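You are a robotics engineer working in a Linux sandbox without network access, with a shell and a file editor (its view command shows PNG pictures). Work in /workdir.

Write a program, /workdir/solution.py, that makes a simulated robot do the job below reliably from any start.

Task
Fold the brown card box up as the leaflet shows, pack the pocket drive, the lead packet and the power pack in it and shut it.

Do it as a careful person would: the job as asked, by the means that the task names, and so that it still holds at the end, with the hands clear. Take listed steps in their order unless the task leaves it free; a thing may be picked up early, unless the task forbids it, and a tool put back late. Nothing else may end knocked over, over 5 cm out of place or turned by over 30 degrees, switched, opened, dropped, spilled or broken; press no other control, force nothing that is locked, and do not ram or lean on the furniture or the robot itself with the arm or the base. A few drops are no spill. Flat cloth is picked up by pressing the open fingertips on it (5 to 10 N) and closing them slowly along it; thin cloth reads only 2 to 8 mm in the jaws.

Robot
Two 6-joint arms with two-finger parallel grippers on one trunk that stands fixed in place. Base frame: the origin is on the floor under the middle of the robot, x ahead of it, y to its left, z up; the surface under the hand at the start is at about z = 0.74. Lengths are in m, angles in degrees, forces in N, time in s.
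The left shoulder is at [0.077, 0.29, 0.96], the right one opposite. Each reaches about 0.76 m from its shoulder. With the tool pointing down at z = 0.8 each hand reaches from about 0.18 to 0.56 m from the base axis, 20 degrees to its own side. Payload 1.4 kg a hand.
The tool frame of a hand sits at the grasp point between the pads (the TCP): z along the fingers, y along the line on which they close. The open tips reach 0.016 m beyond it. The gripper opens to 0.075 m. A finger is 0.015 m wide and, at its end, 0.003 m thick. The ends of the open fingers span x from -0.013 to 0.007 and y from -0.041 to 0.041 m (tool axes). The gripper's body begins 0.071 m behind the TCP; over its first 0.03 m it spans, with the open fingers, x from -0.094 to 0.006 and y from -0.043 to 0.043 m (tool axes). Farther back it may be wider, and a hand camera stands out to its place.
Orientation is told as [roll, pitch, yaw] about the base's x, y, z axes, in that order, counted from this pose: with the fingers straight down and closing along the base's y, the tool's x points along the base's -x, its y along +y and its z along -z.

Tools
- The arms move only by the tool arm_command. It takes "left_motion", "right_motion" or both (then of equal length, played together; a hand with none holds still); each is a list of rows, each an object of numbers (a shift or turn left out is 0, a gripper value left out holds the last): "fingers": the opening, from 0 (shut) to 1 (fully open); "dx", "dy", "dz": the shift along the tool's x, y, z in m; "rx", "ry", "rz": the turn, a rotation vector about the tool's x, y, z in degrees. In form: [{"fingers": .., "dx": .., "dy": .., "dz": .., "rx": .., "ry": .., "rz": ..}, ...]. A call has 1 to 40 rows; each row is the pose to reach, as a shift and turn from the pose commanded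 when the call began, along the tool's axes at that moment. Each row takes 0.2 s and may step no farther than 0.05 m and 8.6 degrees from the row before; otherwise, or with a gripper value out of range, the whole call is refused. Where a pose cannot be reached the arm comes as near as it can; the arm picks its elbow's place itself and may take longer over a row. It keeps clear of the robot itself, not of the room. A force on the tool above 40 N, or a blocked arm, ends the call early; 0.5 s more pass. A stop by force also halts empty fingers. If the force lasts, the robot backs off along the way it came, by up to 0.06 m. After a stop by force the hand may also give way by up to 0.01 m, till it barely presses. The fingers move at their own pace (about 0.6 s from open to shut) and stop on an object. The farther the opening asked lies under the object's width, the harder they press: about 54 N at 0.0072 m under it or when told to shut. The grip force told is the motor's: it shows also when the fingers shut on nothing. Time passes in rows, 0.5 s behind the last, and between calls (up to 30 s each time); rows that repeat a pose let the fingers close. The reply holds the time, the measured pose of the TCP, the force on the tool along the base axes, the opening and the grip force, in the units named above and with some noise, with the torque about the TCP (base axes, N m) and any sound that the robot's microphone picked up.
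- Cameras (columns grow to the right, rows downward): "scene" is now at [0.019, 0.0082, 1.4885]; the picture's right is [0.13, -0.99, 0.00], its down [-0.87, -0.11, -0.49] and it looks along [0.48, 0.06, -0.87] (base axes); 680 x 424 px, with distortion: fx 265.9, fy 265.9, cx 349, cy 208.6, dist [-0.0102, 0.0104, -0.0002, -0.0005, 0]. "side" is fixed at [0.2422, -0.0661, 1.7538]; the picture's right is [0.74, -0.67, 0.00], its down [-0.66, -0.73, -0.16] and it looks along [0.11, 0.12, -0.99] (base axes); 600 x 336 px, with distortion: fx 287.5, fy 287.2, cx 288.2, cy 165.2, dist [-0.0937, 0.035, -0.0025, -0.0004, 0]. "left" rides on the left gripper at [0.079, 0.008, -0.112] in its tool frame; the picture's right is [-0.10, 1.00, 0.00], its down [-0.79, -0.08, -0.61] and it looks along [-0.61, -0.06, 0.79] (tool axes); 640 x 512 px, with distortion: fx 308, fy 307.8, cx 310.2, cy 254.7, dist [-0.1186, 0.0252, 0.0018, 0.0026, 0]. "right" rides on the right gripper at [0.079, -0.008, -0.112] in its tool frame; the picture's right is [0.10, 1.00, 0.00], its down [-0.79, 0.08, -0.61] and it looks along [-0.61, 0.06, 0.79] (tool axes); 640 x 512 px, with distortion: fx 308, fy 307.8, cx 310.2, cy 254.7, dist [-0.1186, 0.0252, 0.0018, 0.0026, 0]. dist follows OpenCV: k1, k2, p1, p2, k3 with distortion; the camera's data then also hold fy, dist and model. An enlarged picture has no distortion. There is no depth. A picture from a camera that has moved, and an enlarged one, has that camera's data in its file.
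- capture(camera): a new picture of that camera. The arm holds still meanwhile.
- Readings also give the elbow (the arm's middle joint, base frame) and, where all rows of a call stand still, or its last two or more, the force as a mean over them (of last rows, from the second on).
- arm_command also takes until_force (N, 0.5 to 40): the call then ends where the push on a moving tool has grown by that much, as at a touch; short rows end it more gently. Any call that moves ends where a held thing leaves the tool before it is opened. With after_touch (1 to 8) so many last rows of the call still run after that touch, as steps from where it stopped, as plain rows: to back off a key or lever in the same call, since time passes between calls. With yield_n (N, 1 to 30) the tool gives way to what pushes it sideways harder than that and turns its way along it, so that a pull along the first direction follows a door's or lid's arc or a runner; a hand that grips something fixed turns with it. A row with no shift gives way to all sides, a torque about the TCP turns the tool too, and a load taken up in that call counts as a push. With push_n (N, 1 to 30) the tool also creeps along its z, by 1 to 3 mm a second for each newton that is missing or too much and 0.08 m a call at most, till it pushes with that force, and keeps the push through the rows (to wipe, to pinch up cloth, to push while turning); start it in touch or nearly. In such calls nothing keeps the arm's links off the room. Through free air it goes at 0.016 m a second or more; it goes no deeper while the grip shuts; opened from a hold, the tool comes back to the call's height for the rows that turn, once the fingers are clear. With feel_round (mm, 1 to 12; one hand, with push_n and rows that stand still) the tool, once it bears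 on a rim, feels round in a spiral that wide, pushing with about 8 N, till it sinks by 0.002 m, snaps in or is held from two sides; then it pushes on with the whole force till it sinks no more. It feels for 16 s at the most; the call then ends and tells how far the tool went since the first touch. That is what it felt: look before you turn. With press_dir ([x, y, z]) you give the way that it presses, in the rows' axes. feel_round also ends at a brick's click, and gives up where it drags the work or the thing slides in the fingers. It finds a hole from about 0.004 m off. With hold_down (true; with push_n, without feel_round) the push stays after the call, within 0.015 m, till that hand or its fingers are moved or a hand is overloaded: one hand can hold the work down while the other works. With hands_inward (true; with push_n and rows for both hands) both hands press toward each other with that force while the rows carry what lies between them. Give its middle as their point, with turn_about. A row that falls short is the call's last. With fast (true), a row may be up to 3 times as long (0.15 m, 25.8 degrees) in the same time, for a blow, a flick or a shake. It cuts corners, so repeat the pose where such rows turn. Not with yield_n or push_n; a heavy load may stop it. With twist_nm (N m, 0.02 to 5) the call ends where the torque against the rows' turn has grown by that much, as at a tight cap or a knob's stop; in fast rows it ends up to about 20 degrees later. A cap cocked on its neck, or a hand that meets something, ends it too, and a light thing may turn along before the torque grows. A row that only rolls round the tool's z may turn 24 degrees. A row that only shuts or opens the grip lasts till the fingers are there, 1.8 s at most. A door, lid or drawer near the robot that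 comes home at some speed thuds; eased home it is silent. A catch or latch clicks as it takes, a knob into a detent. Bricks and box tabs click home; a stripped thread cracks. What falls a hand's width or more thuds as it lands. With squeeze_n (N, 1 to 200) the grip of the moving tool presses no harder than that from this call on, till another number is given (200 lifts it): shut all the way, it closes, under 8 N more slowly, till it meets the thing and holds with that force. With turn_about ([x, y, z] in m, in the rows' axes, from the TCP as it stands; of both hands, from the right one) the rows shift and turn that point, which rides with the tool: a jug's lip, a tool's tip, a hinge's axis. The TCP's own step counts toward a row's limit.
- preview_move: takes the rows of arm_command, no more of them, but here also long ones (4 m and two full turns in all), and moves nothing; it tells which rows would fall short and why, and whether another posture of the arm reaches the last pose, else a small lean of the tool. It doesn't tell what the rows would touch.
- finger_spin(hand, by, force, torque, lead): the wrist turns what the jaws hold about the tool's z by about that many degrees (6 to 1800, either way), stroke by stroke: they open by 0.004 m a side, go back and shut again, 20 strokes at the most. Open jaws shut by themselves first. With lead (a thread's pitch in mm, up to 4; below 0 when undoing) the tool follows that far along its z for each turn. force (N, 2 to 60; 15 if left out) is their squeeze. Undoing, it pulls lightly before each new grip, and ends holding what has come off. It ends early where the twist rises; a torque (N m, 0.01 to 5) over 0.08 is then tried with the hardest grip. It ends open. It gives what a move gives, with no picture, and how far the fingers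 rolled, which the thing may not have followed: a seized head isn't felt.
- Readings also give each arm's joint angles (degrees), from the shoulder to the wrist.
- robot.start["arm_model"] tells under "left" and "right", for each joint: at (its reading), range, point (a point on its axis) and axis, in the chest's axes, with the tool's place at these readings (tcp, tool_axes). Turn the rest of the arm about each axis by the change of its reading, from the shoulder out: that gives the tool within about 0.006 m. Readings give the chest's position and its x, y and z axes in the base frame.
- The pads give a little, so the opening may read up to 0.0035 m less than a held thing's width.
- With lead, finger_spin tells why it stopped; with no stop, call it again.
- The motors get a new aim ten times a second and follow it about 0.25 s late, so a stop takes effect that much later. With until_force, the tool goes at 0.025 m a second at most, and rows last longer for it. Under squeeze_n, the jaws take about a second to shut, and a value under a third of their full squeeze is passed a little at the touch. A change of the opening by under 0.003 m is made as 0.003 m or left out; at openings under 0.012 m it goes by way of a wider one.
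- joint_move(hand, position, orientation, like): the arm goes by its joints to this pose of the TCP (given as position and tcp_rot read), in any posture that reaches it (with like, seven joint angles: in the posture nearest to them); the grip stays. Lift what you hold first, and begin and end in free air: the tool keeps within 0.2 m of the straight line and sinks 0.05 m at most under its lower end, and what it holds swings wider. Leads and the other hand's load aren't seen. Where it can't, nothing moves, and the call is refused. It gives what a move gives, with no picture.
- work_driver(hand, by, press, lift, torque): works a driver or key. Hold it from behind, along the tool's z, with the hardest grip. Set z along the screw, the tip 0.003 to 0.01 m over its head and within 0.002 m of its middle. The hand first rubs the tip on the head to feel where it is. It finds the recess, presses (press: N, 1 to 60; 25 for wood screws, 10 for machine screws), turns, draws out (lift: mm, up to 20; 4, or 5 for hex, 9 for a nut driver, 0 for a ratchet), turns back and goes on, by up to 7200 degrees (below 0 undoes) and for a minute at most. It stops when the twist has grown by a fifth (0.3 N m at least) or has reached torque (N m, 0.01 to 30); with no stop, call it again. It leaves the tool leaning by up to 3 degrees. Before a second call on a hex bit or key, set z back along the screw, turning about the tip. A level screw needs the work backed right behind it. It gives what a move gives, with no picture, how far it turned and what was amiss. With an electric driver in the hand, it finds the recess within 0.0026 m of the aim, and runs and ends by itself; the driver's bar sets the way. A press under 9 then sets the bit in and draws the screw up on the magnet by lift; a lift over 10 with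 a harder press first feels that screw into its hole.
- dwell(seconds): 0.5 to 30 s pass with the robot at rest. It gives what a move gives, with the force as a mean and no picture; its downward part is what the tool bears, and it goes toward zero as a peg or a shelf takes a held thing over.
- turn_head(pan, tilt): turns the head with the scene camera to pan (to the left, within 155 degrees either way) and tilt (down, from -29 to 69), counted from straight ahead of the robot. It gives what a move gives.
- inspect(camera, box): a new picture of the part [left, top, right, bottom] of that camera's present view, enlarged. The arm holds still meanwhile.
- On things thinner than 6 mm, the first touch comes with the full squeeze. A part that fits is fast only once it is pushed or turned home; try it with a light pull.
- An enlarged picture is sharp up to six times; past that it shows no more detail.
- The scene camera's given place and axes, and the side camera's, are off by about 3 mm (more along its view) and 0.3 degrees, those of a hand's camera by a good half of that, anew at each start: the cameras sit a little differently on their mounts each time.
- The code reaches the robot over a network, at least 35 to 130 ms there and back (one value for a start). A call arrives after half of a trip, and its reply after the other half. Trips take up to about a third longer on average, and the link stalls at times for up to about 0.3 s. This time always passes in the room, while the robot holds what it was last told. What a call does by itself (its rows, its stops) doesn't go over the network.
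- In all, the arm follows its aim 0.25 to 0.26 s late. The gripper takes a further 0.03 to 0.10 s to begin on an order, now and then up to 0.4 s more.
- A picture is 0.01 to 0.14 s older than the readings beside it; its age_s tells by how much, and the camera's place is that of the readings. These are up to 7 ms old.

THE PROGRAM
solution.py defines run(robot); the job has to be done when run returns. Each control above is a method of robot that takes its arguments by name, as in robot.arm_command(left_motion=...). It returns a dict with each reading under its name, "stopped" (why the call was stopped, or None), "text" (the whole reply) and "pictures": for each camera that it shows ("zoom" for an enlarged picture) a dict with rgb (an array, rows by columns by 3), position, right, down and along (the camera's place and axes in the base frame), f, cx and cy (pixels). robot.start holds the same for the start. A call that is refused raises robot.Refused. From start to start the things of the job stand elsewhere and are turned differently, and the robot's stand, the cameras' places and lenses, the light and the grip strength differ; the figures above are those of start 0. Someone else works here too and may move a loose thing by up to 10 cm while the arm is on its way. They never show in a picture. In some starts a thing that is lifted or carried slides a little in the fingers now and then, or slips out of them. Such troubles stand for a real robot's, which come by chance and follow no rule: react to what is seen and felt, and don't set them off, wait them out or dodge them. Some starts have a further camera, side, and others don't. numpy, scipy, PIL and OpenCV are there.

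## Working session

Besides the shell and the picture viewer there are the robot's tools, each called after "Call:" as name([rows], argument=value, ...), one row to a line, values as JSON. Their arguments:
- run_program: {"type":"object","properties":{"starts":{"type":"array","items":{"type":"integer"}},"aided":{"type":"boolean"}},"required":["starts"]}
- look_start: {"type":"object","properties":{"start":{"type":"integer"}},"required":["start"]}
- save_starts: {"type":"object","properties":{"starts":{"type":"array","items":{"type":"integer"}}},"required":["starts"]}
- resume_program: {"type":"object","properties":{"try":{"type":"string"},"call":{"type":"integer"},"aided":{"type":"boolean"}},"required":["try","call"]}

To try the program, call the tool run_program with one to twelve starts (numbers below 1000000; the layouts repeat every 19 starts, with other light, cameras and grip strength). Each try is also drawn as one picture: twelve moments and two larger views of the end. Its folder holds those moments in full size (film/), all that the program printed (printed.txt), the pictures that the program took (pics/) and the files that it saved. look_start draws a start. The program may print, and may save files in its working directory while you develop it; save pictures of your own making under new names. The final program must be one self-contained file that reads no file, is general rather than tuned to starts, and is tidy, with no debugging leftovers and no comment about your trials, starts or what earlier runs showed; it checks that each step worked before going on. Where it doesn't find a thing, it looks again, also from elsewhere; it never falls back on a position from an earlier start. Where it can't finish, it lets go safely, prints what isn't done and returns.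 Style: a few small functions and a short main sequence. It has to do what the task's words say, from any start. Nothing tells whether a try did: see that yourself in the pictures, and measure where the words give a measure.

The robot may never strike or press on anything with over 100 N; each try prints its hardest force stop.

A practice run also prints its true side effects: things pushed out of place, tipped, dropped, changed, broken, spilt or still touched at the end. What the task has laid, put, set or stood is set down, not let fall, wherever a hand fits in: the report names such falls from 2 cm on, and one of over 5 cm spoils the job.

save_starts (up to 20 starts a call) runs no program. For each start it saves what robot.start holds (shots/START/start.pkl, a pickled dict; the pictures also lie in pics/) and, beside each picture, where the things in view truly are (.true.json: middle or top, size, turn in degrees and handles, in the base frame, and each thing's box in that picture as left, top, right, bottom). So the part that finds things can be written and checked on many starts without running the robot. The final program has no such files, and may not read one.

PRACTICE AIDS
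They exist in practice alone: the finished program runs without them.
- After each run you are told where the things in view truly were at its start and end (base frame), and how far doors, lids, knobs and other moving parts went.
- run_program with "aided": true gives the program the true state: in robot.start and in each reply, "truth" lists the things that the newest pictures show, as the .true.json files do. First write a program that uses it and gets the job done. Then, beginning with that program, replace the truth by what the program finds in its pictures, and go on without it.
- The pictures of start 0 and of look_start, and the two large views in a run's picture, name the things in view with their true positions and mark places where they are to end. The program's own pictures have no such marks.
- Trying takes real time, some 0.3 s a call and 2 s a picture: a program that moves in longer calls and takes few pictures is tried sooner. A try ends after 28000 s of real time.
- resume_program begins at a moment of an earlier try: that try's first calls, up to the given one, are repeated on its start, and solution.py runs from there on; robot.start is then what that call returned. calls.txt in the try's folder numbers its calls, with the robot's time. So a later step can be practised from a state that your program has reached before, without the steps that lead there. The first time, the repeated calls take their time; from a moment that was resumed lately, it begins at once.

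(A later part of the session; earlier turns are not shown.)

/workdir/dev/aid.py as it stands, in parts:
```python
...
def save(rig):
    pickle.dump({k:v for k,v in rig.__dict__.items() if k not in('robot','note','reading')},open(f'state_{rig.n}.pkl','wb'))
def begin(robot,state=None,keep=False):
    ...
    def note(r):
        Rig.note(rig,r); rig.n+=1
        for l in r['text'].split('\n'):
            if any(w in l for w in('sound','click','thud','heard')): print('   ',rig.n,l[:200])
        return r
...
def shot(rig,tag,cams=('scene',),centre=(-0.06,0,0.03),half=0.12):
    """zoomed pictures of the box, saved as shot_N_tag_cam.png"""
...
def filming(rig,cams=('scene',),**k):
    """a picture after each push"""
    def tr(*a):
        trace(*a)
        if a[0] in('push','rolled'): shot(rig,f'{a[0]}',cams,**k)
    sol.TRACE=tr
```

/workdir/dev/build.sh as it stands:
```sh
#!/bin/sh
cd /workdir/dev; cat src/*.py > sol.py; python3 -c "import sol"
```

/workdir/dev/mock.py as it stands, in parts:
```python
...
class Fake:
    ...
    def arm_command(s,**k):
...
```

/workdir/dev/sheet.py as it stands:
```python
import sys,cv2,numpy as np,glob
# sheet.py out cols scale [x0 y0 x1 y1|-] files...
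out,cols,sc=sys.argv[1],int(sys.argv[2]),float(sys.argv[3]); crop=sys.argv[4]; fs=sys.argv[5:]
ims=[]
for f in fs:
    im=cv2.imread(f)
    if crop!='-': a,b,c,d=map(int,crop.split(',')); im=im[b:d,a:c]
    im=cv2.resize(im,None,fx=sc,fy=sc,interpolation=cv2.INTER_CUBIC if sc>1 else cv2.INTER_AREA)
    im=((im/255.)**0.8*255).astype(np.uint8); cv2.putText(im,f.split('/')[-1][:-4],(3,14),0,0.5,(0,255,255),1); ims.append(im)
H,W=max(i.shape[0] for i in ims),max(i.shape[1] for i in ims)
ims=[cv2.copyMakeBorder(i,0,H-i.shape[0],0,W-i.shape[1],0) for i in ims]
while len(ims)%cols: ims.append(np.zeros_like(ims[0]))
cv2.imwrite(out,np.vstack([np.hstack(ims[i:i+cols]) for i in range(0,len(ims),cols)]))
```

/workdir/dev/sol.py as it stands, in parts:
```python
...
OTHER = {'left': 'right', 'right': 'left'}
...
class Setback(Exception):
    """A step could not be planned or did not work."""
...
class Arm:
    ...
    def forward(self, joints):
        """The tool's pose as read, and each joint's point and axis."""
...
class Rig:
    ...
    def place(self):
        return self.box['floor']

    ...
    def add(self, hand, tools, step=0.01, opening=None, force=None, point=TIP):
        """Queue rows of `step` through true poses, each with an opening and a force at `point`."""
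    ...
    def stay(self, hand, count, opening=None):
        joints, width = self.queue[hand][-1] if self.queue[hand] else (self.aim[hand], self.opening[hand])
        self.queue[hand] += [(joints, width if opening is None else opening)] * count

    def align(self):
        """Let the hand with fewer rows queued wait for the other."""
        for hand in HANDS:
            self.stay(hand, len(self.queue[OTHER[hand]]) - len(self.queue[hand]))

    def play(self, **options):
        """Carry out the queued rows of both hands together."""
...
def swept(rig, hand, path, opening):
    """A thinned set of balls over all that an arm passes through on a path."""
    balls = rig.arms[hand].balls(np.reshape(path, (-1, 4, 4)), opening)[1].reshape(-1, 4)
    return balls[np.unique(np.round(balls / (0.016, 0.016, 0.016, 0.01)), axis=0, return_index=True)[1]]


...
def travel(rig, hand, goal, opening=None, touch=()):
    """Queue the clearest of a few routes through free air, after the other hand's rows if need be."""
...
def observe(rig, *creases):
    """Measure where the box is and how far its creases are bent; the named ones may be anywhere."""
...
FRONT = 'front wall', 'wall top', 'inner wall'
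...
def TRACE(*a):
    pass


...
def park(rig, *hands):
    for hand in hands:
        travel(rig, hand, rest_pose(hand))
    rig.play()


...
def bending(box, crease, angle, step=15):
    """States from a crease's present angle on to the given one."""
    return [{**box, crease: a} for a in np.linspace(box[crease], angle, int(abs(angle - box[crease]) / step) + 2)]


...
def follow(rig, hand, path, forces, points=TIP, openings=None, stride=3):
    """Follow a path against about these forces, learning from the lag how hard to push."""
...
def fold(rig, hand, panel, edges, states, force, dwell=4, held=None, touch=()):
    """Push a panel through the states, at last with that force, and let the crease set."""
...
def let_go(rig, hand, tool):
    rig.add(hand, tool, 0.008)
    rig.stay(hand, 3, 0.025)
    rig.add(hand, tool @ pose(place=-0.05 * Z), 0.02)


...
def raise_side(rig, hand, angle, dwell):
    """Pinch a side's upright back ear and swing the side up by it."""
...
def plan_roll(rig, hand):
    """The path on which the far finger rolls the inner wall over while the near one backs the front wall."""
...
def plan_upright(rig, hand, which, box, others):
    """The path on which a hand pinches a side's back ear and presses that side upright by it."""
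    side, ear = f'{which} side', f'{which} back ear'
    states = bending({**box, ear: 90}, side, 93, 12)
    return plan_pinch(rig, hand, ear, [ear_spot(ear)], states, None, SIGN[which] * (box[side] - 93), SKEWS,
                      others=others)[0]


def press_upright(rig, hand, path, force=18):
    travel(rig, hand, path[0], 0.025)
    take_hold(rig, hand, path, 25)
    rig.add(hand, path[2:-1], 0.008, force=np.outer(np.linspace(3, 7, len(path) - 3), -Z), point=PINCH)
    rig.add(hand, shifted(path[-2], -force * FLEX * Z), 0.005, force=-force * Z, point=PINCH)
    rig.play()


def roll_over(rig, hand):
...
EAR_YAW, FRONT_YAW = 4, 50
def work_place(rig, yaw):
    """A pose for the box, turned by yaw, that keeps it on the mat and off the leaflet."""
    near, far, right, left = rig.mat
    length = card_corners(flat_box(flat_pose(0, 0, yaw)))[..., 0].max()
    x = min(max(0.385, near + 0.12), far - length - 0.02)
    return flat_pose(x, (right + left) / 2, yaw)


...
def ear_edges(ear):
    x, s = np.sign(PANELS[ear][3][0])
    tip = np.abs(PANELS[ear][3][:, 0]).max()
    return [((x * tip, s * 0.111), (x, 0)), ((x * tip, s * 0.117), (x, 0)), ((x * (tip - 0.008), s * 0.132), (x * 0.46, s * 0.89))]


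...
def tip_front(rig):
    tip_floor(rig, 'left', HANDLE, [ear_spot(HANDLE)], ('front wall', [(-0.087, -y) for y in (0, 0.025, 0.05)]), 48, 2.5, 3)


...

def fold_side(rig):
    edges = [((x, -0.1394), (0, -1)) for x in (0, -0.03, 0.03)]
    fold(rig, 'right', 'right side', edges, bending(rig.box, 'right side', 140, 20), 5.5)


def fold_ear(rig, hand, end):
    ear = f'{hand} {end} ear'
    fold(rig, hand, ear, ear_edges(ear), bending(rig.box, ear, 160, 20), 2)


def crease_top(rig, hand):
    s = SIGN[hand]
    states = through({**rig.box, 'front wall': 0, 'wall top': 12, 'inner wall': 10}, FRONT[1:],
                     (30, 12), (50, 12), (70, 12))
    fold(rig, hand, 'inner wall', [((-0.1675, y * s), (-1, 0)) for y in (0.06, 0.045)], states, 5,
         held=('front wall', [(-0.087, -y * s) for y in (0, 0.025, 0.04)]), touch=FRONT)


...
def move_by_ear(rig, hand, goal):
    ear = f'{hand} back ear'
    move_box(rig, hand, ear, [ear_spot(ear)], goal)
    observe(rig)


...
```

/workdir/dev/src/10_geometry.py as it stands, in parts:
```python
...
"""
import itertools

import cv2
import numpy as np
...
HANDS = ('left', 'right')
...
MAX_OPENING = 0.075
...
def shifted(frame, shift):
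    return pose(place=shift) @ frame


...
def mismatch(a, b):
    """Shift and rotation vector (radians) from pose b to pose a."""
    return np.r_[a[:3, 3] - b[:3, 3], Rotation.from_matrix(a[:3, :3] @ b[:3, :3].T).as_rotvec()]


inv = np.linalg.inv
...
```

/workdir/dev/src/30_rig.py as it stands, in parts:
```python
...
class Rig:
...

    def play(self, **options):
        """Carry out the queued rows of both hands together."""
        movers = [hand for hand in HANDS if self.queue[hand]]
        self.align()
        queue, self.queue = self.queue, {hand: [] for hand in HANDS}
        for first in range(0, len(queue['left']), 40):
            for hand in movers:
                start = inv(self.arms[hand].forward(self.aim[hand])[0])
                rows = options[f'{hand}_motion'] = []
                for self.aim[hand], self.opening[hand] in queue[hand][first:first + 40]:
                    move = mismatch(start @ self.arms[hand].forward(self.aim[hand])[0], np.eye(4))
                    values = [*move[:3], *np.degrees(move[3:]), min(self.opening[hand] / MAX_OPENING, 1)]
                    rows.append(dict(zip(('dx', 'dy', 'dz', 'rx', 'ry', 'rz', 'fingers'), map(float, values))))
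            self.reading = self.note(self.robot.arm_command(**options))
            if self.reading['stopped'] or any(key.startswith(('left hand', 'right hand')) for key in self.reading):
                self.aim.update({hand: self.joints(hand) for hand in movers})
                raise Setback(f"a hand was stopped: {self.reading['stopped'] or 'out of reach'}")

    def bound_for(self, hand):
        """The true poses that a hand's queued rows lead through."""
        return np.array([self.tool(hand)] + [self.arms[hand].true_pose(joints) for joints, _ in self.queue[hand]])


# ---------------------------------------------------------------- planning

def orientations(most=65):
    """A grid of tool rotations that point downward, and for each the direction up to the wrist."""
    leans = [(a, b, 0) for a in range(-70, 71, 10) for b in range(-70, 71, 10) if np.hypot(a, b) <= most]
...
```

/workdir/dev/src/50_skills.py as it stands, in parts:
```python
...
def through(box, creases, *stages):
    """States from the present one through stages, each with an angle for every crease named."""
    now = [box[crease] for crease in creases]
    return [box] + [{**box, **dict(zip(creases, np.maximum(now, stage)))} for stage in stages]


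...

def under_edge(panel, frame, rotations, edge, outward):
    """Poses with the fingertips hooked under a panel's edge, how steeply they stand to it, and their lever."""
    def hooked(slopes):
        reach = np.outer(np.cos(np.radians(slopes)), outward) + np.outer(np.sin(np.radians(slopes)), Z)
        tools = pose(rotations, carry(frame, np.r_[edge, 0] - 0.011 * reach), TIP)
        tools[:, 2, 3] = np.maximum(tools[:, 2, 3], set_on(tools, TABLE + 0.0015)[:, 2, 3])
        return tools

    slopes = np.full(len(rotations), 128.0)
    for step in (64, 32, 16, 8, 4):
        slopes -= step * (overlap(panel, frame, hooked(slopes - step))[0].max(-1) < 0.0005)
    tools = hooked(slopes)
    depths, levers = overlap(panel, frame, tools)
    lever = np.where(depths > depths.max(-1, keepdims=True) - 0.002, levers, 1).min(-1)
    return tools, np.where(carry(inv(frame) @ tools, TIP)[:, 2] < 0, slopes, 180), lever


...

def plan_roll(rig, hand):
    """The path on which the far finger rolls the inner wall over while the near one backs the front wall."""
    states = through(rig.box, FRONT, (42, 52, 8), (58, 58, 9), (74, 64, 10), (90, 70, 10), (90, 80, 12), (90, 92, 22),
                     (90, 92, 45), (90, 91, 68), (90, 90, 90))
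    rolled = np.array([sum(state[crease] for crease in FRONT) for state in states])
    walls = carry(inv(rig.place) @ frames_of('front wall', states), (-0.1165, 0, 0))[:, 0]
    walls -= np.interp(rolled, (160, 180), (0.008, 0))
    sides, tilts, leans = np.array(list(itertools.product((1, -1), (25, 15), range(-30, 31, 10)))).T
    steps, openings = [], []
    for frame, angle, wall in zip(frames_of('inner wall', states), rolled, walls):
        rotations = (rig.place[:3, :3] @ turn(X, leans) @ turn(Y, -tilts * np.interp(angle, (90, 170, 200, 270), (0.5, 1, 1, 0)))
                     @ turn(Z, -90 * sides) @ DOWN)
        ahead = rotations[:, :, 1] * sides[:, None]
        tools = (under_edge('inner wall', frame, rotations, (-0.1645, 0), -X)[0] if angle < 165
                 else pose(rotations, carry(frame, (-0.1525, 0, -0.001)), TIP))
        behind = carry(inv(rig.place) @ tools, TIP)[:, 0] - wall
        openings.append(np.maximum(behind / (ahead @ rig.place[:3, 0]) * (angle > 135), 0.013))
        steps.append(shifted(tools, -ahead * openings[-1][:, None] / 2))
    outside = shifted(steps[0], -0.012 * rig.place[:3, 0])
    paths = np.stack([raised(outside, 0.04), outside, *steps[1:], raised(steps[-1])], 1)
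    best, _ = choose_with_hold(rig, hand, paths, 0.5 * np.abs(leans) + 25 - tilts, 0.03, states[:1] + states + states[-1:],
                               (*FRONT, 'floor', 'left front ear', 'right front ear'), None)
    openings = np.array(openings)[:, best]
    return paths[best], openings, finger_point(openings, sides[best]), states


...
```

```bash
cd /workdir; python - <<'E'
import re
p='dev/src/60_main.py'; s=open(p).read()
s=s.replace('''def fold_side(rig):
    edges = [((x, -0.1394), (0, -1)) for x in (0, -0.03, 0.03)]
    fold(rig, 'right', 'right side', edges, bending(rig.box, 'right side', 140, 20), 5.5)''','''def fold_side(rig, angle):
    edges = [((x, -0.1394), (0, -1)) for x in (0, -0.03, 0.03)]
    fold(rig, 'right', 'right side', edges, bending(rig.box, 'right side', angle, 20), 5.5)''')
s=s.replace('''def fold_ear(rig, hand, end):
    ear = f'{hand} {end} ear'
    fold(rig, hand, ear, ear_edges(ear), bending(rig.box, ear, 160, 20), 2)''','''def fold_ear(rig, hand, end, angle):
    ear, side = f'{hand} {end} ear', f'{hand} side'
    states = bending(rig.box, ear, angle, 20)
    states[2:] = [{**state, side: min(state[side], 80)} for state in states[2:]]
    fold(rig, hand, ear, ear_edges(ear), states, 1.5)''')
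open(p,'w').write(s)
E
sh dev/build.sh
cat > solution.py <<'E'
import sys; sys.path.insert(0,'/workdir/dev')
from aid import *
import aid
def need(rig,name,angle):
    if rig.box[name]<angle: raise Setback(name)
def roll_v(rig,hand):
    holder = OTHER[hand]
    rig.box['wall top']=35
    path, openings, points, states = plan_roll(rig, hand)
    hold = plan_upright(rig, holder, holder, rig.box, swept(rig, hand, path, 0.03))
    hold2 = plan_upright(rig, holder, hand, {**states[5],'left side':88,'right side':75}, swept(rig, hand, path[5:], 0.03))
    forces = np.array([(3, 0, 0.5), (3.5, 0, -1.5), (3, 0, -3), (2, 0, -5), (1, 0, -6), (0, 0, -6), (0, 0, -6), (0, 0, -5),
                       (0, 0, -3)]) @ rig.place[:3, :3].T
    press_upright(rig, holder, hold)
    travel(rig, hand, path[0], openings[0])
    rig.add(hand, path[1], 0.012)
    follow(rig, hand, path[2:6], forces[:4], points[1:5], openings[1:5], 1)
    let_go(rig, holder, hold[-2]); rig.play(); sol.TRACE('push','let go')
    rig.box={**states[5],'left side':88,'right side':75}
    press_upright(rig, holder, hold2); sol.TRACE('push','second'); save(rig)
    follow(rig, hand, path[6:-1], forces[4:], points[5:], openings[5:], 1)
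    rig.stay(hand, 5, 0.004)
    rig.play(squeeze_n=25)
    sol.TRACE('rolled', rig.reading[f'{hand}_width'], rig.clicks)
    rig.stay(hand, 3, 0.025)
    rig.add(hand, path[-1], 0.015)
    rig.align()
    let_go(rig, holder, hold2[-2])
    park(rig, hand, holder)
import sol
def run(robot):
    late=robot.start.get('t',0)>230 if 'left_position' in robot.start else None
    t=robot.start.get('t'); print('t',t)
    late=open('/workdir/dev/mode').read().strip()=='v'
    rig=begin(robot,'/workdir/runs/029_start2/state_144.pkl' if late else '/workdir/runs/026_start2/state_72.pkl',keep=True)
    try:
        if late:
            aid.VERBOSE=True; filming(rig,('scene',),centre=(-0.03,0,0.03),half=0.11)
            roll_v(rig,'right')
        else:
            fold_side(rig,148); observe(rig,'right side')
            fold_ear(rig,'right','back',145); observe(rig,'right back ear'); need(rig,'right back ear',60)
            move_by_ear(rig,'left',work_place(rig,EAR_YAW))
            fold_ear(rig,'right','front',128); observe(rig,'right front ear'); need(rig,'right front ear',55)
            raise_side(rig,'left',92,4); observe(rig,'left side')
            fold_ear(rig,'left','front',128); observe(rig,'left front ear')
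            move_by_ear(rig,'left',work_place(rig,FRONT_YAW))
            tip_front(rig); observe(rig,'front wall')
            crease_top(rig,'right'); observe(rig,'wall top'); rig.box['wall top']=35
            aid.VERBOSE=True; filming(rig,('scene',),centre=(-0.03,0,0.03),half=0.11)
            roll_over(rig,'right')
        shot(rig,'end',('scene','left','right')); observe(rig,*FRONT,'left side','right side')
    except Setback as e: print('SETBACK',e); save(rig)
E
echo v > dev/mode
```

```text
(no output)
```

Call:
resume_program(try="029_start2", call=144, aided=true)

```text
start 2: the program ran to its end; ended at 399 s after 22 calls; force stops 0; side effects: kit box front is still touched; kit box inner is still touched; kit box right back ear is still touched; picture: runs/030_start2/film.png
truly, at the start (base frame, m): brown card box middle [0.31, -0.031, 0.741], turned -88.0 degrees; pocket drive middle [0.456, -0.272, 0.748], turned -26.0 degrees; brown card box inside top [0.312, -0.031, 0.743], turned -88.0 degrees; lead packet middle [0.261, -0.271, 0.751], turned -156.0 degrees; power pack middle [0.306, 0.197, 0.753], turned 28.0 degrees; brown card box left side middle [0.307, 0.087, 0.741], turned to 0.0 degrees (shut 90.0, open 0.0); brown card box left front ear middle [0.209, 0.084, 0.741], turned to -0.0 degrees (shut 90.0, open 0.0); brown card box front wall middle [0.214, -0.034, 0.741], turned to -0.0 degrees (shut 90.0, open 0.0); brown card box wall top middle [0.19, -0.034, 0.741], turned to -0.0 degrees (shut 90.0, open 0.0); brown card box inner wall middle [0.165, -0.035, 0.741], turned to 0.0 degrees (shut 90.0, open 0.0); brown card box right side middle [0.314, -0.149, 0.741], turned to 0.0 degrees (shut 90.0, open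 0.0); brown card box left back ear middle [0.402, 0.09, 0.741], turned to 0.0 degrees (shut 90.0, open 0.0); brown card box right back ear middle [0.409, -0.146, 0.741], turned to 0.0 degrees (shut 90.0, open 0.0); brown card box back wall middle [0.406, -0.028, 0.741], turned to -0.0 degrees (shut 90.0, open 0.0); brown card box right front ear middle [0.216, -0.152, 0.741], turned to -0.0 degrees (shut 90.0, open 0.0); brown card box right lid wing middle [0.502, -0.134, 0.741], turned to 0.0 degrees (shut 90.0, open 0.0)
truly, at the end (base frame, m): brown card box middle [0.375, -0.047, 0.742], turned -38.0 degrees; pocket drive middle [0.448, -0.294, 0.748], turned 0.0 degrees; brown card box inside top [0.376, -0.045, 0.743], turned -38.0 degrees; lead packet middle [0.294, -0.296, 0.751], turned 180.0 degrees; power pack middle [0.306, 0.197, 0.753], turned 28.0 degrees; brown card box wall top middle [0.331, -0.103, 0.785], turned to 83.7 degrees (shut 90.0, open 0.0); brown card box inner wall middle [0.342, -0.088, 0.771], turned to 51.4 degrees (shut 90.0, open 0.0); brown card box right back ear middle [0.48, -0.029, 0.762], turned to 73.1 degrees (shut 90.0, open 0.0); brown card box front wall middle [0.329, -0.106, 0.763], turned to 89.2 degrees (shut 90.0, open 0.0); brown card box right front ear middle [0.387, -0.143, 0.762], turned to 95.1 degrees (shut 90.0, open 0.0); brown card box left front ear middle [0.277, -0.059, 0.764], turned to 91.8 degrees (shut 90.0, open 0.0); brown card box back wall middle [0.433, 0.029, 0.742], turned to 0.9 degrees (shut 90.0, open 0.0); brown card box right side middle [0.451, -0.105, 0.763], turned to 91.8 degrees (shut 90.0, open 0.0); brown card box left side middle [0.298, 0.013, 0.763], turned to 88.3 degrees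 (shut 90.0, open 0.0); brown card box right lid wing middle [0.576, 0.037, 0.743], turned to 1.3 degrees (shut 90.0, open 0.0); brown card box lid middle [0.488, 0.101, 0.742], turned to -1.1 degrees (shut 90.0, open 0.0)
truly, parts that move: brown card box left side turns from 90 (shut) to 0 (open) degrees: 0 at the start, -0.2 to 92 on the way, 88.3 at the end; brown card box left front ear turns from 90 (shut) to 0 (open) degrees: -0 at the start, -0 to 161.1 on the way, 91.8 at the end; brown card box front wall turns from 90 (shut) to 0 (open) degrees: -0 at the start, -0 to 89.2 on the way, 89.2 at the end; brown card box wall top turns from 90 (shut) to 0 (open) degrees: -0 at the start, -0 to 83.7 on the way, 83.7 at the end; brown card box inner wall turns from 90 (shut) to 0 (open) degrees: 0 at the start, 0 to 51.4 on the way, 51.4 at the end; brown card box right side turns from 90 (shut) to 0 (open) degrees: 0 at the start, 0 to 92.2 on the way, 91.8 at the end; brown card box left back ear turns from 90 (shut) to 0 (open) degrees: 0 at the start, 0 to 92.4 on the way, 92.4 at the end; brown card box right back ear turns from 90 (shut) to 0 (open) degrees: 0 at the start, 0 to 91.9 on the way, 73.1 at the end
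t 366.3
  plan r fw 0 up -25,0 cam 0,100 tip -109,0,65 | False
  plan l lbe 22 up 0,43 cam 0,90 tip 71,84,32 | False
  plan l rbe 49 up 25,60 cam 24,72 tip 68,-73,22 | False
   push 0 [-4.  -3.2 -2.7] [1.8 2.4 0.5]
148 push: TRUE fw=43 iw=6 lbe=91 lfe=92 ls=92 rbe=92 rfe=95 wt=57 box [ 4.7 -3.3] 1
   push 1 [-1.7  2.1 -0.3] [ 1.6  2.6 -3. ]
150 push: TRUE fw=53 iw=8 lbe=92 lfe=92 ls=92 rbe=92 rfe=95 wt=64 box [ 5.3 -4.1] 1
   push 2 [-2.1  1.1  0.2] [ 1.   3.3 -5.6]
152 push: TRUE fw=65 iw=9 lbe=92 lfe=92 ls=92 rfe=95 rs=71 wt=74 box [ 7.3 -5.1] 2
   push 3 [-1.6  0.6  0.4] [-0.   2.9 -7.6]
154 push: TRUE fw=81 iw=9 lbe=92 lfe=92 ls=92 rfe=119 rs=77 wt=79 box [ 7.3 -5.1] 2
   push 3 [-1.8  0.3  0.7] [-0.4  2.9 -7.4]
156 push: TRUE fw=81 iw=9 lbe=92 lfe=92 ls=92 rfe=120 rs=77 wt=79 box [ 7.3 -5.1] 2
   push let go
158 push: TRUE fw=82 iw=10 lbe=92 lfe=93 ls=85 rfe=119 rs=78 wt=78 box [ 7.3 -5.1] 2
   push second
161 push: TRUE fw=86 iw=9 lfe=99 ls=85 rbe=72 rfe=96 rs=92 wt=76 box [ 1.9 -2.9] 0
   push 0 [ 2.   2.3 -0. ] [ 0.6  0.8 -6. ]
163 push: TRUE fw=89 iw=14 lfe=102 ls=86 rbe=72 rfe=96 rs=92 wt=76 box [ 1.9 -2.9] 0
   push 1 [2.9 2.4 1.6] [ 0.5  1.4 -7.4]
165 push: TRUE fw=89 iw=39 lfe=98 ls=91 rbe=73 rfe=96 rs=92 wt=80 box [ 1.9 -2.9] 0
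SETBACK a hand was stopped: stopped in row 2 (right hand): the held thing left the tool; the commanded pose is now the measured one
```

```bash
cd /workdir; python dev/sheet.py /tmp/s.png 4 0.7 - runs/030_start2/shot_*.png; tail -5 runs/030_start2/calls.txt | cut -c1-200; echo a > dev/mode
```

```text
162 396.2 s arm_command
163 396.2 s inspect
164 397.4 s arm_command
165 397.4 s inspect
166 399.0 s arm_command
```

View /tmp/s.png

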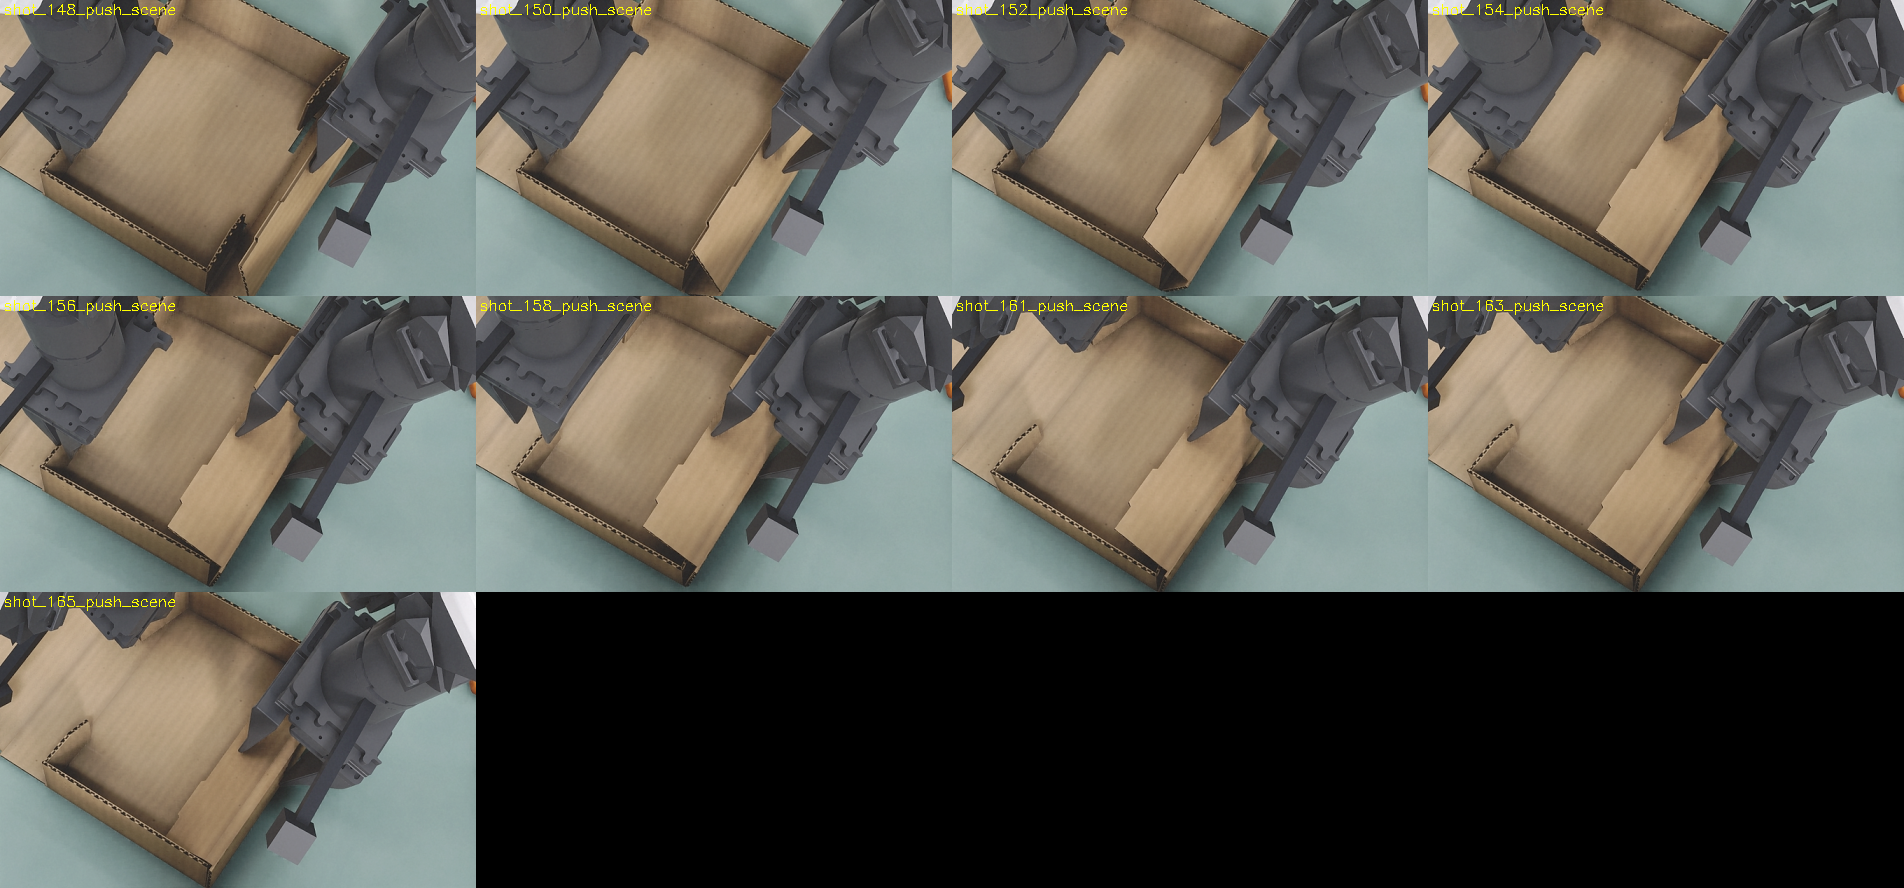

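Call:
resume_program(try="026_start2", call=72, aided=true)

```text
start 2: the program ran to its end; ended at 399 s after 105 calls; force stops 0; side effects: none; picture: runs/031_start2/film.png
truly, at the start (base frame, m): brown card box middle [0.31, -0.031, 0.741], turned -88.0 degrees; pocket drive middle [0.456, -0.272, 0.748], turned -26.0 degrees; brown card box inside top [0.312, -0.031, 0.743], turned -88.0 degrees; lead packet middle [0.261, -0.271, 0.751], turned -156.0 degrees; power pack middle [0.306, 0.197, 0.753], turned 28.0 degrees; brown card box left side middle [0.307, 0.087, 0.741], turned to 0.0 degrees (shut 90.0, open 0.0); brown card box left front ear middle [0.209, 0.084, 0.741], turned to -0.0 degrees (shut 90.0, open 0.0); brown card box front wall middle [0.214, -0.034, 0.741], turned to -0.0 degrees (shut 90.0, open 0.0); brown card box wall top middle [0.19, -0.034, 0.741], turned to -0.0 degrees (shut 90.0, open 0.0); brown card box inner wall middle [0.165, -0.035, 0.741], turned to 0.0 degrees (shut 90.0, open 0.0); brown card box right side middle [0.314, -0.149, 0.741], turned to 0.0 degrees (shut 90.0, open 0.0); brown card box left back ear middle [0.402, 0.09, 0.741], turned to 0.0 degrees (shut 90.0, open 0.0); brown card box right back ear middle [0.409, -0.146, 0.741], turned to 0.0 degrees (shut 90.0, open 0.0); brown card box back wall middle [0.406, -0.028, 0.741], turned to -0.0 degrees (shut 90.0, open 0.0); brown card box right front ear middle [0.216, -0.152, 0.741], turned to -0.0 degrees (shut 90.0, open 0.0); brown card box right lid wing middle [0.502, -0.134, 0.741], turned to 0.0 degrees (shut 90.0, open 0.0)
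truly, at the end (base frame, m): brown card box middle [0.374, -0.034, 0.741], turned -37.0 degrees; pocket drive middle [0.448, -0.294, 0.748], turned 0.0 degrees; brown card box inside top [0.375, -0.032, 0.743], turned -37.0 degrees; lead packet middle [0.294, -0.296, 0.751], turned 180.0 degrees; power pack middle [0.306, 0.197, 0.753], turned 28.0 degrees; brown card box inner wall middle [0.294, -0.14, 0.775], turned to 0.8 degrees (shut 90.0, open 0.0); blue usb lead middle [0.355, 0.265, 0.743]; red usb lead middle [0.355, 0.307, 0.743]; blue usb plug middle [0.2, 0.278, 0.744], turned -90.0 degrees; brown card box right front ear middle [0.386, -0.141, 0.767], turned to 75.1 degrees (shut 90.0, open 0.0); red usb plug middle [0.2, 0.32, 0.744], turned -90.0 degrees; brown card box wall top middle [0.303, -0.128, 0.756], turned to 35.8 degrees (shut 90.0, open 0.0); usb hub middle [0.273, 0.45, 0.764], turned -90.0 degrees; brown card box left lid wing middle [0.402, 0.182, 0.743], turned to 0.0 degrees (shut 90.0, open 0.0); drive bank middle [0.412, 0.45, 0.785], turned -90.0 degrees; brown card box front wall middle [0.317, -0.11, 0.747], turned to 15.5 degrees (shut 90.0, open 0.0)
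truly, parts that move: brown card box left side turns from 90 (shut) to 0 (open) degrees: 0 at the start, 0 to 91.8 on the way, 90.7 at the end; brown card box left front ear turns from 90 (shut) to 0 (open) degrees: -0 at the start, -0 to 131.6 on the way, 77.3 at the end; brown card box front wall turns from 90 (shut) to 0 (open) degrees: -0 at the start, -0 to 48.5 on the way, 15.5 at the end; brown card box wall top turns from 90 (shut) to 0 (open) degrees: -0 at the start, -0 to 66 on the way, 35.8 at the end; brown card box inner wall turns from 90 (shut) to 0 (open) degrees: 0 at the start, 0 to 14.1 on the way, 0.8 at the end; brown card box right side turns from 90 (shut) to 0 (open) degrees: 0 at the start, 0 to 144.4 on the way, 79.6 at the end; brown card box left back ear turns from 90 (shut) to 0 (open) degrees: 0 at the start, 0 to 96.1 on the way, 89.8 at the end; brown card box right back ear turns from 90 (shut) to 0 (open) degrees: 0 at the start, -23.4 to 152 on the way, 84 at the end
6,-31 cam 71,-70 tip 0,0,3
114 SEEN 0.83 fw=-3 lbe=88 ls=52 rbe=87 rfe=77 rs=82 at [327.1 -53.9] 2.9
  plan l lfe 49 up 1,17 cam -96,-29 tip -115,124,18 | up -1,-17 cam -100,5 tip 0,0,2
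levers [37, 36, 39, 44, 43, 44, 44, 45]
123 SEEN 0.92 lbe=87 lfe=76 ls=50 rbe=85 rfe=77 rs=81 at [326.5 -53. ] 2.9
  plan l lbe 1 up 3,-1 cam -4,100 tip 72,89,32 | False
128 SEEN 0.91 lbe=87 lfe=76 ls=48 rbe=86 rfe=76 rs=81 rw=3 wt=3 at [360.8 -46.8] 49.4
  plan l lbe 51 up -12,66 cam 24,74 tip 65,83,58 | up -38,-33 cam -89,-11 tip -87,0,4
137 SEEN 0.84 fw=23 lbe=92 lfe=76 ls=47 rbe=85 rfe=75 rs=78 rw=3 at [368.6 -39. ] 51.1
  plan r iw 87 up -49,-18 cam -3,98 tip -163,-45,7 | up 14,11 cam -63,78 tip -87,0,2
levers [43, 41, 36, 36]
145 SEEN 0.85 fw=15 iw=8 lbe=92 lfe=75 ls=47 rbe=85 rfe=74 rs=78 rw=3 wt=27 at [369.9 -34.5] 52.8 TRUE iw=1 wt=36
  plan r fw 0 up -25,0 cam 0,100 tip -108,0,65 | False
  plan l lbe 20 up 0,44 cam 0,90 tip 71,78,31 | False
   push held
148 push: TRUE fw=10 lbe=90 lfe=75 ls=90 rbe=84 rfe=75 rs=80 wt=36 box [ 2.9 -3. ] 0
   push 0 [-10.7  -7.4  -3.8] [1.8 2.4 0.5]
150 push: TRUE fw=9 lbe=90 lfe=76 ls=90 rbe=84 rfe=75 wt=36 box [ 2.9 -3. ] 0
   push 1 [-2.1 -0.1 -0.1] [ 0.5  1.2 -2. ]
152 push: TRUE fw=9 lbe=90 lfe=76 ls=90 rbe=84 rfe=75 wt=36 box [ 2.9 -3. ] 0
   push 2 [3.3 3.8 2.5] [-0.2  0.9 -3.5]
154 push: TRUE fw=9 lbe=90 lfe=76 ls=90 rfe=75 rs=80 wt=36 box [ 2.9 -3. ] 0
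   push 3 [6.  7.3 7. ] [-0.3  0.9 -5.1]
156 push: TRUE fw=9 lbe=90 lfe=76 ls=90 rfe=75 rs=80 wt=36 box [ 2.9 -3. ] 0
   push 4 [5.9 6.5 5.6] [-0.4  0.9 -4.7]
158 push: TRUE fw=8 lbe=90 lfe=76 ls=90 rfe=75 rs=80 wt=36 box [ 2.9 -3. ] 0
   push 5 [4.3 3.8 3.6] [-0.3  1.2 -4.2]
160 push: TRUE fw=8 lbe=90 lfe=76 ls=90 rfe=75 rs=80 wt=36 box [ 2.9 -3. ] 0
   push 6 [-0.3 -1.  -0.9] [ 0.2  1.4 -2.5]
162 push: TRUE fw=8 lbe=90 lfe=77 ls=91 rfe=75 rs=80 wt=36 box [ 2.9 -3. ] 0
   push 7 [-1.9 -4.1 -1.4] [ 0.2  1.3 -1. ]
164 push: TRUE fw=8 lbe=90 lfe=77 ls=91 rfe=75 rs=80 wt=36 box [ 2.9 -3. ] 0
   push 8 [ 0.5 -2.5 -1.3] [0.  0.4 0.5]
166 push: TRUE fw=8 lbe=90 lfe=77 ls=91 rfe=75 rs=80 wt=36 box [ 2.9 -3. ] 0
   push 8 [-0.7 -0.4 -0.8] [ 0.1 -0.1 -0.3]
168 push: TRUE fw=8 lbe=90 lfe=77 ls=91 rfe=75 rs=80 wt=36 box [ 2.9 -3. ] 0
rolled 0.00 0
170 rolled: TRUE fw=8 lbe=90 lfe=77 ls=91 rfe=75 rs=80 wt=36 box [ 2.9 -3. ] 0
174 end: TRUE fw=16 rfe=75 wt=36 box [ 2.9 -3. ] 0
177 SEEN 0.86 fw=15 iw=6 lbe=90 lfe=76 ls=50 rbe=85 rfe=75 rs=78 rw=3 wt=31 at [369.9 -34.4] 52.8 TRUE iw=1 wt=36
```

```bash
cd /workdir; head -16 runs/031_start2/printed.txt; ls runs/031_start2/shot_*.png | head -4 | xargs python dev/sheet.py /tmp/s.png 4 0.7 -
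```

```text
t 167.1
  plan r rs 43 up 0,0 cam -86,51 tip 0,-141,8 | up -22,31 cam -97,-19 tip 0,0,3
levers [44, 44, 43, 37, 36, 35, 34, 33]
81 SEEN 0.95 lbe=86 rbe=-8 rfe=-7 rs=82 at [323.9 -42.9] -9.4
  plan r rbe 25 up 0,0 cam -99,-16 tip 112,-114,19 | up -22,31 cam -66,-75 tip 0,0,3
levers [40, 42, 44, 43, 42, 40, 40, 41, 42]
90 SEEN 0.90 lbe=86 rbe=84 rfe=-9 rs=78 at [324.1 -42.7] -9.4
  plan l lbe 2 up 7,1 cam 0,100 tip 72,124,23 | False
95 SEEN 0.94 lbe=84 rbe=85 rfe=-10 rs=78 at [324.5 -51.4] 3.7
  plan r rfe 40 up 0,0 cam -72,69 tip -112,-118,25 | up 19,33 cam -98,9 tip 0,0,4
levers [43, 45, 42, 35, 38, 39, 41, 43]
104 SEEN 0.93 lbe=85 rbe=86 rfe=77 rs=81 at [324.5 -51.2] 3.8
  plan l lbe 39 up 0,68 cam 0,73 tip 71,109,30 | up -36,-31 cam 71,-70 tip 0,0,3
114 SEEN 0.83 fw=-3 lbe=88 ls=52 rbe=87 rfe=77 rs=82 at [327.1 -53.9] 2.9
  plan l lfe 49 up 1,17 cam -96,-29 tip -115,124,18 | up -1,-17 cam -100,5 tip 0,0,2
levers [37, 36, 39, 44, 43, 44, 44, 45]
```

View /tmp/s.png

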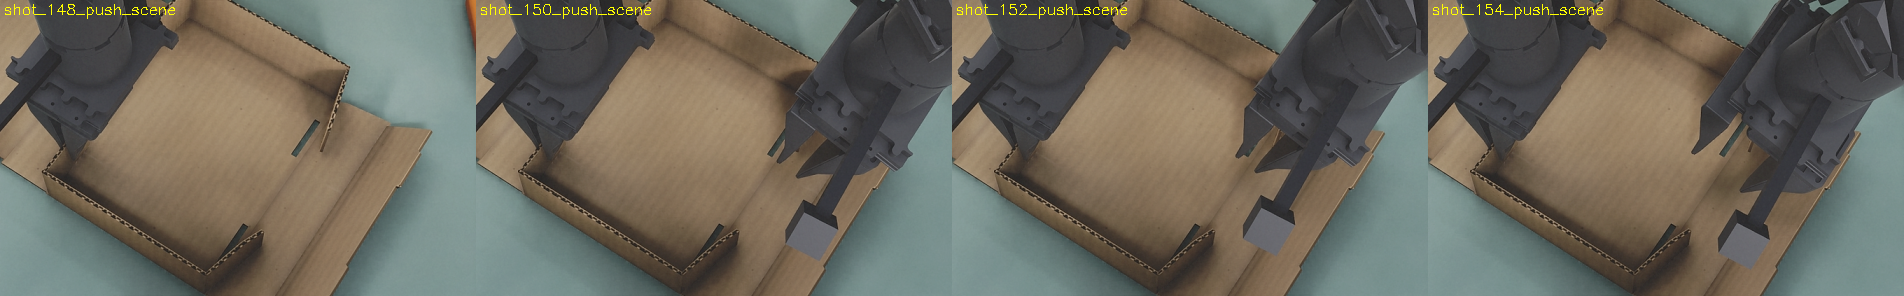

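```bash
cd /workdir; python - <<'E'
p='dev/src/30_rig.py'; s=open(p).read()
a=s.index('    def play(self'); b=s.index('    def bound_for')
s=s[:a]+'''    def play(self, **options):
        """Carry out the queued rows of both hands together; card that slips from the fingers doesn't end them."""
        movers = [hand for hand in HANDS if self.queue[hand]]
        self.align()
        queue, self.queue = self.queue, {hand: [] for hand in HANDS}
        while queue['left']:
            for hand in movers:
                start = inv(self.arms[hand].forward(self.aim[hand])[0])
                rows = options[f'{hand}_motion'] = []
                for self.aim[hand], self.opening[hand] in queue[hand][:40]:
                    move = mismatch(start @ self.arms[hand].forward(self.aim[hand])[0], np.eye(4))
                    values = [*move[:3], *np.degrees(move[3:]), min(self.opening[hand] / MAX_OPENING, 1)]
                    rows.append(dict(zip(('dx', 'dy', 'dz', 'rx', 'ry', 'rz', 'fingers'), map(float, values))))
            self.reading = self.note(self.robot.arm_command(**options))
            stopped, done = self.reading['stopped'], 40
            if stopped or any(key.startswith(('left hand', 'right hand')) for key in self.reading):
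                self.aim.update({hand: self.joints(hand) for hand in movers})
                TRACE('stop', stopped, [self.reading[f'{hand}_contact_force'] for hand in HANDS])
                if 'left the tool' not in str(stopped):
                    raise Setback(f"a hand was stopped: {stopped or 'out of reach'}")
                done = min(int((re.findall(r'row (\\d+)', stopped) + [40])[0]), len(rows)) - 1
                for hand in HANDS:
                    joints, width = queue[hand][done]
                    queue[hand][done:done] = [(q, width) for q in np.linspace(self.aim[hand], joints, 4)[1:-1]]
            queue = {hand: queue[hand][done:] for hand in HANDS}

'''+s[b:]
open(p,'w').write(s)
p='dev/src/10_geometry.py'; s=open(p).read()
s=s.replace('import itertools\n','import itertools\nimport re\n'); open(p,'w').write(s)
p='dev/src/50_skills.py'; s=open(p).read()
s=s.replace('def under_edge(panel, frame, rotations, edge, outward):','def under_edge(panel, frame, rotations, edge, outward, depth=0.011):').replace('np.r_[edge, 0] - 0.011 * reach','np.r_[edge, 0] - depth * reach')
s=s.replace('''    states = through(rig.box, FRONT, (42, 52, 8), (58, 58, 9), (74, 64, 10), (90, 70, 10), (90, 80, 12), (90, 92, 22),
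                     (90, 92, 45), (90, 91, 68), (90, 90, 90))''','''    states = [{**rig.box, **dict(zip(FRONT, angles))} for angles in ROLL[:, :3]]''')
s=s.replace("(-0.1645, 0), -X)[0] if angle < 165","(-0.1645, 0), -X, 0.015)[0] if angle < 165")
s=s.replace("outside = shifted(steps[0], -0.012 * rig.place[:3, 0])","outside = shifted(steps[0], -0.014 * rig.place[:3, 0])")
s=s.replace('''def plan_roll(''','''# Stages of the roll: the angles of the three front creases, and the push backward and upward.
ROLL = np.array([(6, 33, 2, 0, 0), (20, 42, 6, 2, 1), (42, 54, 8, 3, 0.5), (58, 62, 9, 3.5, -1.5), (74, 68, 10, 3, -3),
                 (88, 72, 10, 2, -5), (90, 80, 12, 1, -6), (90, 86, 26, 0, -7), (90, 86, 50, 0, -7), (90, 84, 74, 0, -4),
                 (90, 84, 96, 0, -1)])


def plan_roll(''')
a=s.index('    forces = np.array([(3, 0, 0.5)'); b=s.index('    press_upright(rig, holder, hold)')
s=s[:a]+'    forces = ROLL[1:, 3:] @ rig.place[:3, (0, 2)].T\n'+s[b:]
open(p,'w').write(s)
E
sh dev/build.sh
cat > solution.py <<'E'
import sys; sys.path.insert(0,'/workdir/dev')
from aid import *
import aid
def run(robot):
    rig=begin(robot,'/workdir/runs/031_start2/state_145.pkl',keep=True)
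    try:
        aid.VERBOSE=True; filming(rig,('scene',),centre=(-0.04,0,0.03),half=0.11)
        roll_over(rig,'right')
        shot(rig,'end',('scene','left','right')); observe(rig,*FRONT,'left side','right side')
    except Setback as e: print('SETBACK',e); save(rig)
E
```

```text
(no output)
```

Call:
resume_program(try="031_start2", call=145, aided=true)

```text
start 2: the program ran to its end; ended at 403 s after 34 calls; force stops 0; side effects: none; picture: runs/032_start2/film.png
truly, at the start (base frame, m): brown card box middle [0.31, -0.031, 0.741], turned -88.0 degrees; pocket drive middle [0.456, -0.272, 0.748], turned -26.0 degrees; brown card box inside top [0.312, -0.031, 0.743], turned -88.0 degrees; lead packet middle [0.261, -0.271, 0.751], turned -156.0 degrees; power pack middle [0.306, 0.197, 0.753], turned 28.0 degrees; brown card box left side middle [0.307, 0.087, 0.741], turned to 0.0 degrees (shut 90.0, open 0.0); brown card box left front ear middle [0.209, 0.084, 0.741], turned to -0.0 degrees (shut 90.0, open 0.0); brown card box front wall middle [0.214, -0.034, 0.741], turned to -0.0 degrees (shut 90.0, open 0.0); brown card box wall top middle [0.19, -0.034, 0.741], turned to -0.0 degrees (shut 90.0, open 0.0); brown card box inner wall middle [0.165, -0.035, 0.741], turned to 0.0 degrees (shut 90.0, open 0.0); brown card box right side middle [0.314, -0.149, 0.741], turned to 0.0 degrees (shut 90.0, open 0.0); brown card box left back ear middle [0.402, 0.09, 0.741], turned to 0.0 degrees (shut 90.0, open 0.0); brown card box right back ear middle [0.409, -0.146, 0.741], turned to 0.0 degrees (shut 90.0, open 0.0); brown card box back wall middle [0.406, -0.028, 0.741], turned to -0.0 degrees (shut 90.0, open 0.0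); brown card box right front ear middle [0.216, -0.152, 0.741], turned to -0.0 degrees (shut 90.0, open 0.0); brown card box right lid wing middle [0.502, -0.134, 0.741], turned to 0.0 degrees (shut 90.0, open 0.0)
truly, at the end (base frame, m): brown card box middle [0.375, -0.034, 0.741], turned -37.0 degrees; pocket drive middle [0.448, -0.294, 0.748], turned 0.0 degrees; brown card box inside top [0.376, -0.032, 0.743], turned -37.0 degrees; lead packet middle [0.294, -0.296, 0.751], turned 180.0 degrees; power pack middle [0.306, 0.197, 0.753], turned 28.0 degrees; blue usb lead middle [0.355, 0.265, 0.743]; red usb lead middle [0.355, 0.307, 0.743]; brown card box inner wall middle [0.309, -0.121, 0.779], turned to 1.3 degrees (shut 90.0, open 0.0); blue usb plug middle [0.2, 0.278, 0.744], turned -90.0 degrees; red usb plug middle [0.2, 0.32, 0.744], turned -90.0 degrees; brown card box right front ear middle [0.388, -0.14, 0.767], turned to 75.7 degrees (shut 90.0, open 0.0); brown card box wall top middle [0.305, -0.125, 0.755], turned to 88.5 degrees (shut 90.0, open 0.0); brown card box left lid wing middle [0.403, 0.182, 0.744], turned to 0.0 degrees (shut 90.0, open 0.0); usb hub middle [0.273, 0.45, 0.764], turned -90.0 degrees; drive bank middle [0.412, 0.45, 0.785], turned -90.0 degrees; brown card box left back ear middle [0.347, 0.077, 0.773], turned to 89.7 degrees (shut 90.0, open 0.0)
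truly, parts that move: brown card box left side turns from 90 (shut) to 0 (open) degrees: 0 at the start, 0 to 92.4 on the way, 92.3 at the end; brown card box left front ear turns from 90 (shut) to 0 (open) degrees: -0 at the start, -0 to 131.6 on the way, 94.3 at the end; brown card box front wall turns from 90 (shut) to 0 (open) degrees: -0 at the start, -0.2 to 48.5 on the way, -0 at the end; brown card box wall top turns from 90 (shut) to 0 (open) degrees: -0 at the start, -0 to 149.6 on the way, 88.5 at the end; brown card box inner wall turns from 90 (shut) to 0 (open) degrees: 0 at the start, 0 to 14.1 on the way, 1.3 at the end; brown card box right side turns from 90 (shut) to 0 (open) degrees: 0 at the start, 0 to 144.4 on the way, 79.9 at the end; brown card box left back ear turns from 90 (shut) to 0 (open) degrees: 0 at the start, 0 to 96.1 on the way, 89.7 at the end; brown card box right back ear turns from 90 (shut) to 0 (open) degrees: 0 at the start, -23.4 to 152 on the way, 84 at the end
  plan r fw 5 up -22,-17 cam 0,98 tip -144,0,44 | False
  plan l lbe 14 up 0,28 cam 0,96 tip 71,80,30 | False
   push held
148 push: TRUE fw=9 lbe=90 lfe=75 ls=90 rbe=84 rfe=75 rs=80 wt=36 box [ 2.9 -3. ] 0
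   push 0 [-1.   0.3 -0.7] [1.2 1.6 1. ]
150 push: TRUE fw=8 iw=6 lbe=90 lfe=76 ls=90 rbe=84 rfe=75 wt=56 box [ 3.6 -2.4] 0
   push 1 [2.5 4.2 1.2] [ 1.5  2.9 -0.3]
152 push: TRUE fw=19 iw=9 lbe=90 lfe=77 ls=89 rbe=84 rfe=75 wt=78 box [ 3.6 -2.4] 0 (0.743, 1)
   push 2 [-0.1  0.3  1. ] [ 2.1  4.7 -2.7]
154 push: TRUE fw=22 iw=9 lbe=90 lfe=79 ls=88 rbe=84 rfe=75 wt=92 box [ 3.6 -2.4] 0 (0.742, 1)
   push 3 [-5.7 -4.6 -2.7] [ 1.8  4.  -3.4]
156 push: TRUE fw=18 iw=9 lbe=90 lfe=79 ls=89 rfe=75 rs=80 wt=107 box [ 3.6 -2.4] 0
   push 4 [ 2.7  5.7 -1.2] [ 0.2  1.6 -5.3]
158 push: TRUE fw=8 iw=8 lbe=90 lfe=83 ls=91 rfe=85 rs=80 wt=125 box [ 3.6 -2.4] 0
   push 5 [2.7 6.  4.5] [ 0.3  3.4 -8.5]
160 push: TRUE fw=3 iw=8 lbe=90 lfe=91 ls=92 rfe=91 rs=80 wt=141 box [ 3.6 -2.4] 0
   push 6 [1.8 4.  0.8] [ 0.   3.6 -8.5]
162 push: TRUE iw=8 lbe=90 lfe=94 ls=92 rfe=94 rs=80 wt=149 box [ 3.6 -2.4] 0
   push 7 [ 2.3  2.8 -1.4] [ 0.2  3.9 -8.9]
164 push: TRUE iw=8 lbe=90 lfe=94 ls=92 rfe=94 rs=80 wt=150 box [ 3.6 -2.4] 0
   push 8 [ 3.5  2.1 -2.9] [ 0.2  3.5 -6.5]
166 push: TRUE iw=8 lbe=90 lfe=94 ls=92 rfe=94 rs=80 wt=150 box [ 3.6 -2.4] 0
   push 9 [ 2.6  0.3 -2.7] [ 0.2  2.1 -3.2]
168 push: TRUE iw=8 lbe=90 lfe=94 ls=92 rfe=94 rs=80 wt=150 box [ 3.6 -2.4] 0
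   push 9 [ 2.1  0.8 -2.7] [ 0.1  1.  -2.6]
170 push: TRUE iw=8 lbe=90 lfe=94 ls=92 rfe=94 rs=80 wt=150 box [ 3.6 -2.4] 0
rolled 0.01 0
172 rolled: TRUE iw=8 lbe=90 lfe=94 ls=92 rfe=94 rs=80 wt=150 box [ 3.6 -2.4] 0
176 end: TRUE lbe=90 rfe=76 wt=88 box [ 3.5 -3.8] 0
179 SEEN 0.75 flap=-3 fw=44 iw=5 lbe=91 lfe=74 ls=51 lid=3 rbe=86 rfe=73 rs=79 rw=3 wt=19 at [372.8 -33.3] 52.8 TRUE iw=1 wt=88
```

```bash
cd /workdir
cat > solution.py <<'E'
import sys; sys.path.insert(0,'/workdir/dev')
from aid import *
import aid
def run(robot):
    rig=begin(robot,'/workdir/runs/031_start2/state_114.pkl',keep=True)
    try:
        fold_ear(rig,'left','front',155); observe(rig,'left front ear')
        move_by_ear(rig,'left',work_place(rig,FRONT_YAW))
        tip_front(rig); observe(rig,'front wall')
        crease_top(rig,'right'); observe(rig,'wall top')
        aid.VERBOSE=True; filming(rig,('scene',),centre=(-0.04,0,0.03),half=0.11)
        roll_over(rig,'right')
        shot(rig,'end',('scene','left','right')); rig.box.update(dict.fromkeys(FRONT+('left side','right side','left front ear','right front ear'),90)); observe(rig)
    except Setback as e: print('SETBACK',e); save(rig)
E
```

```text
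(no output)
```

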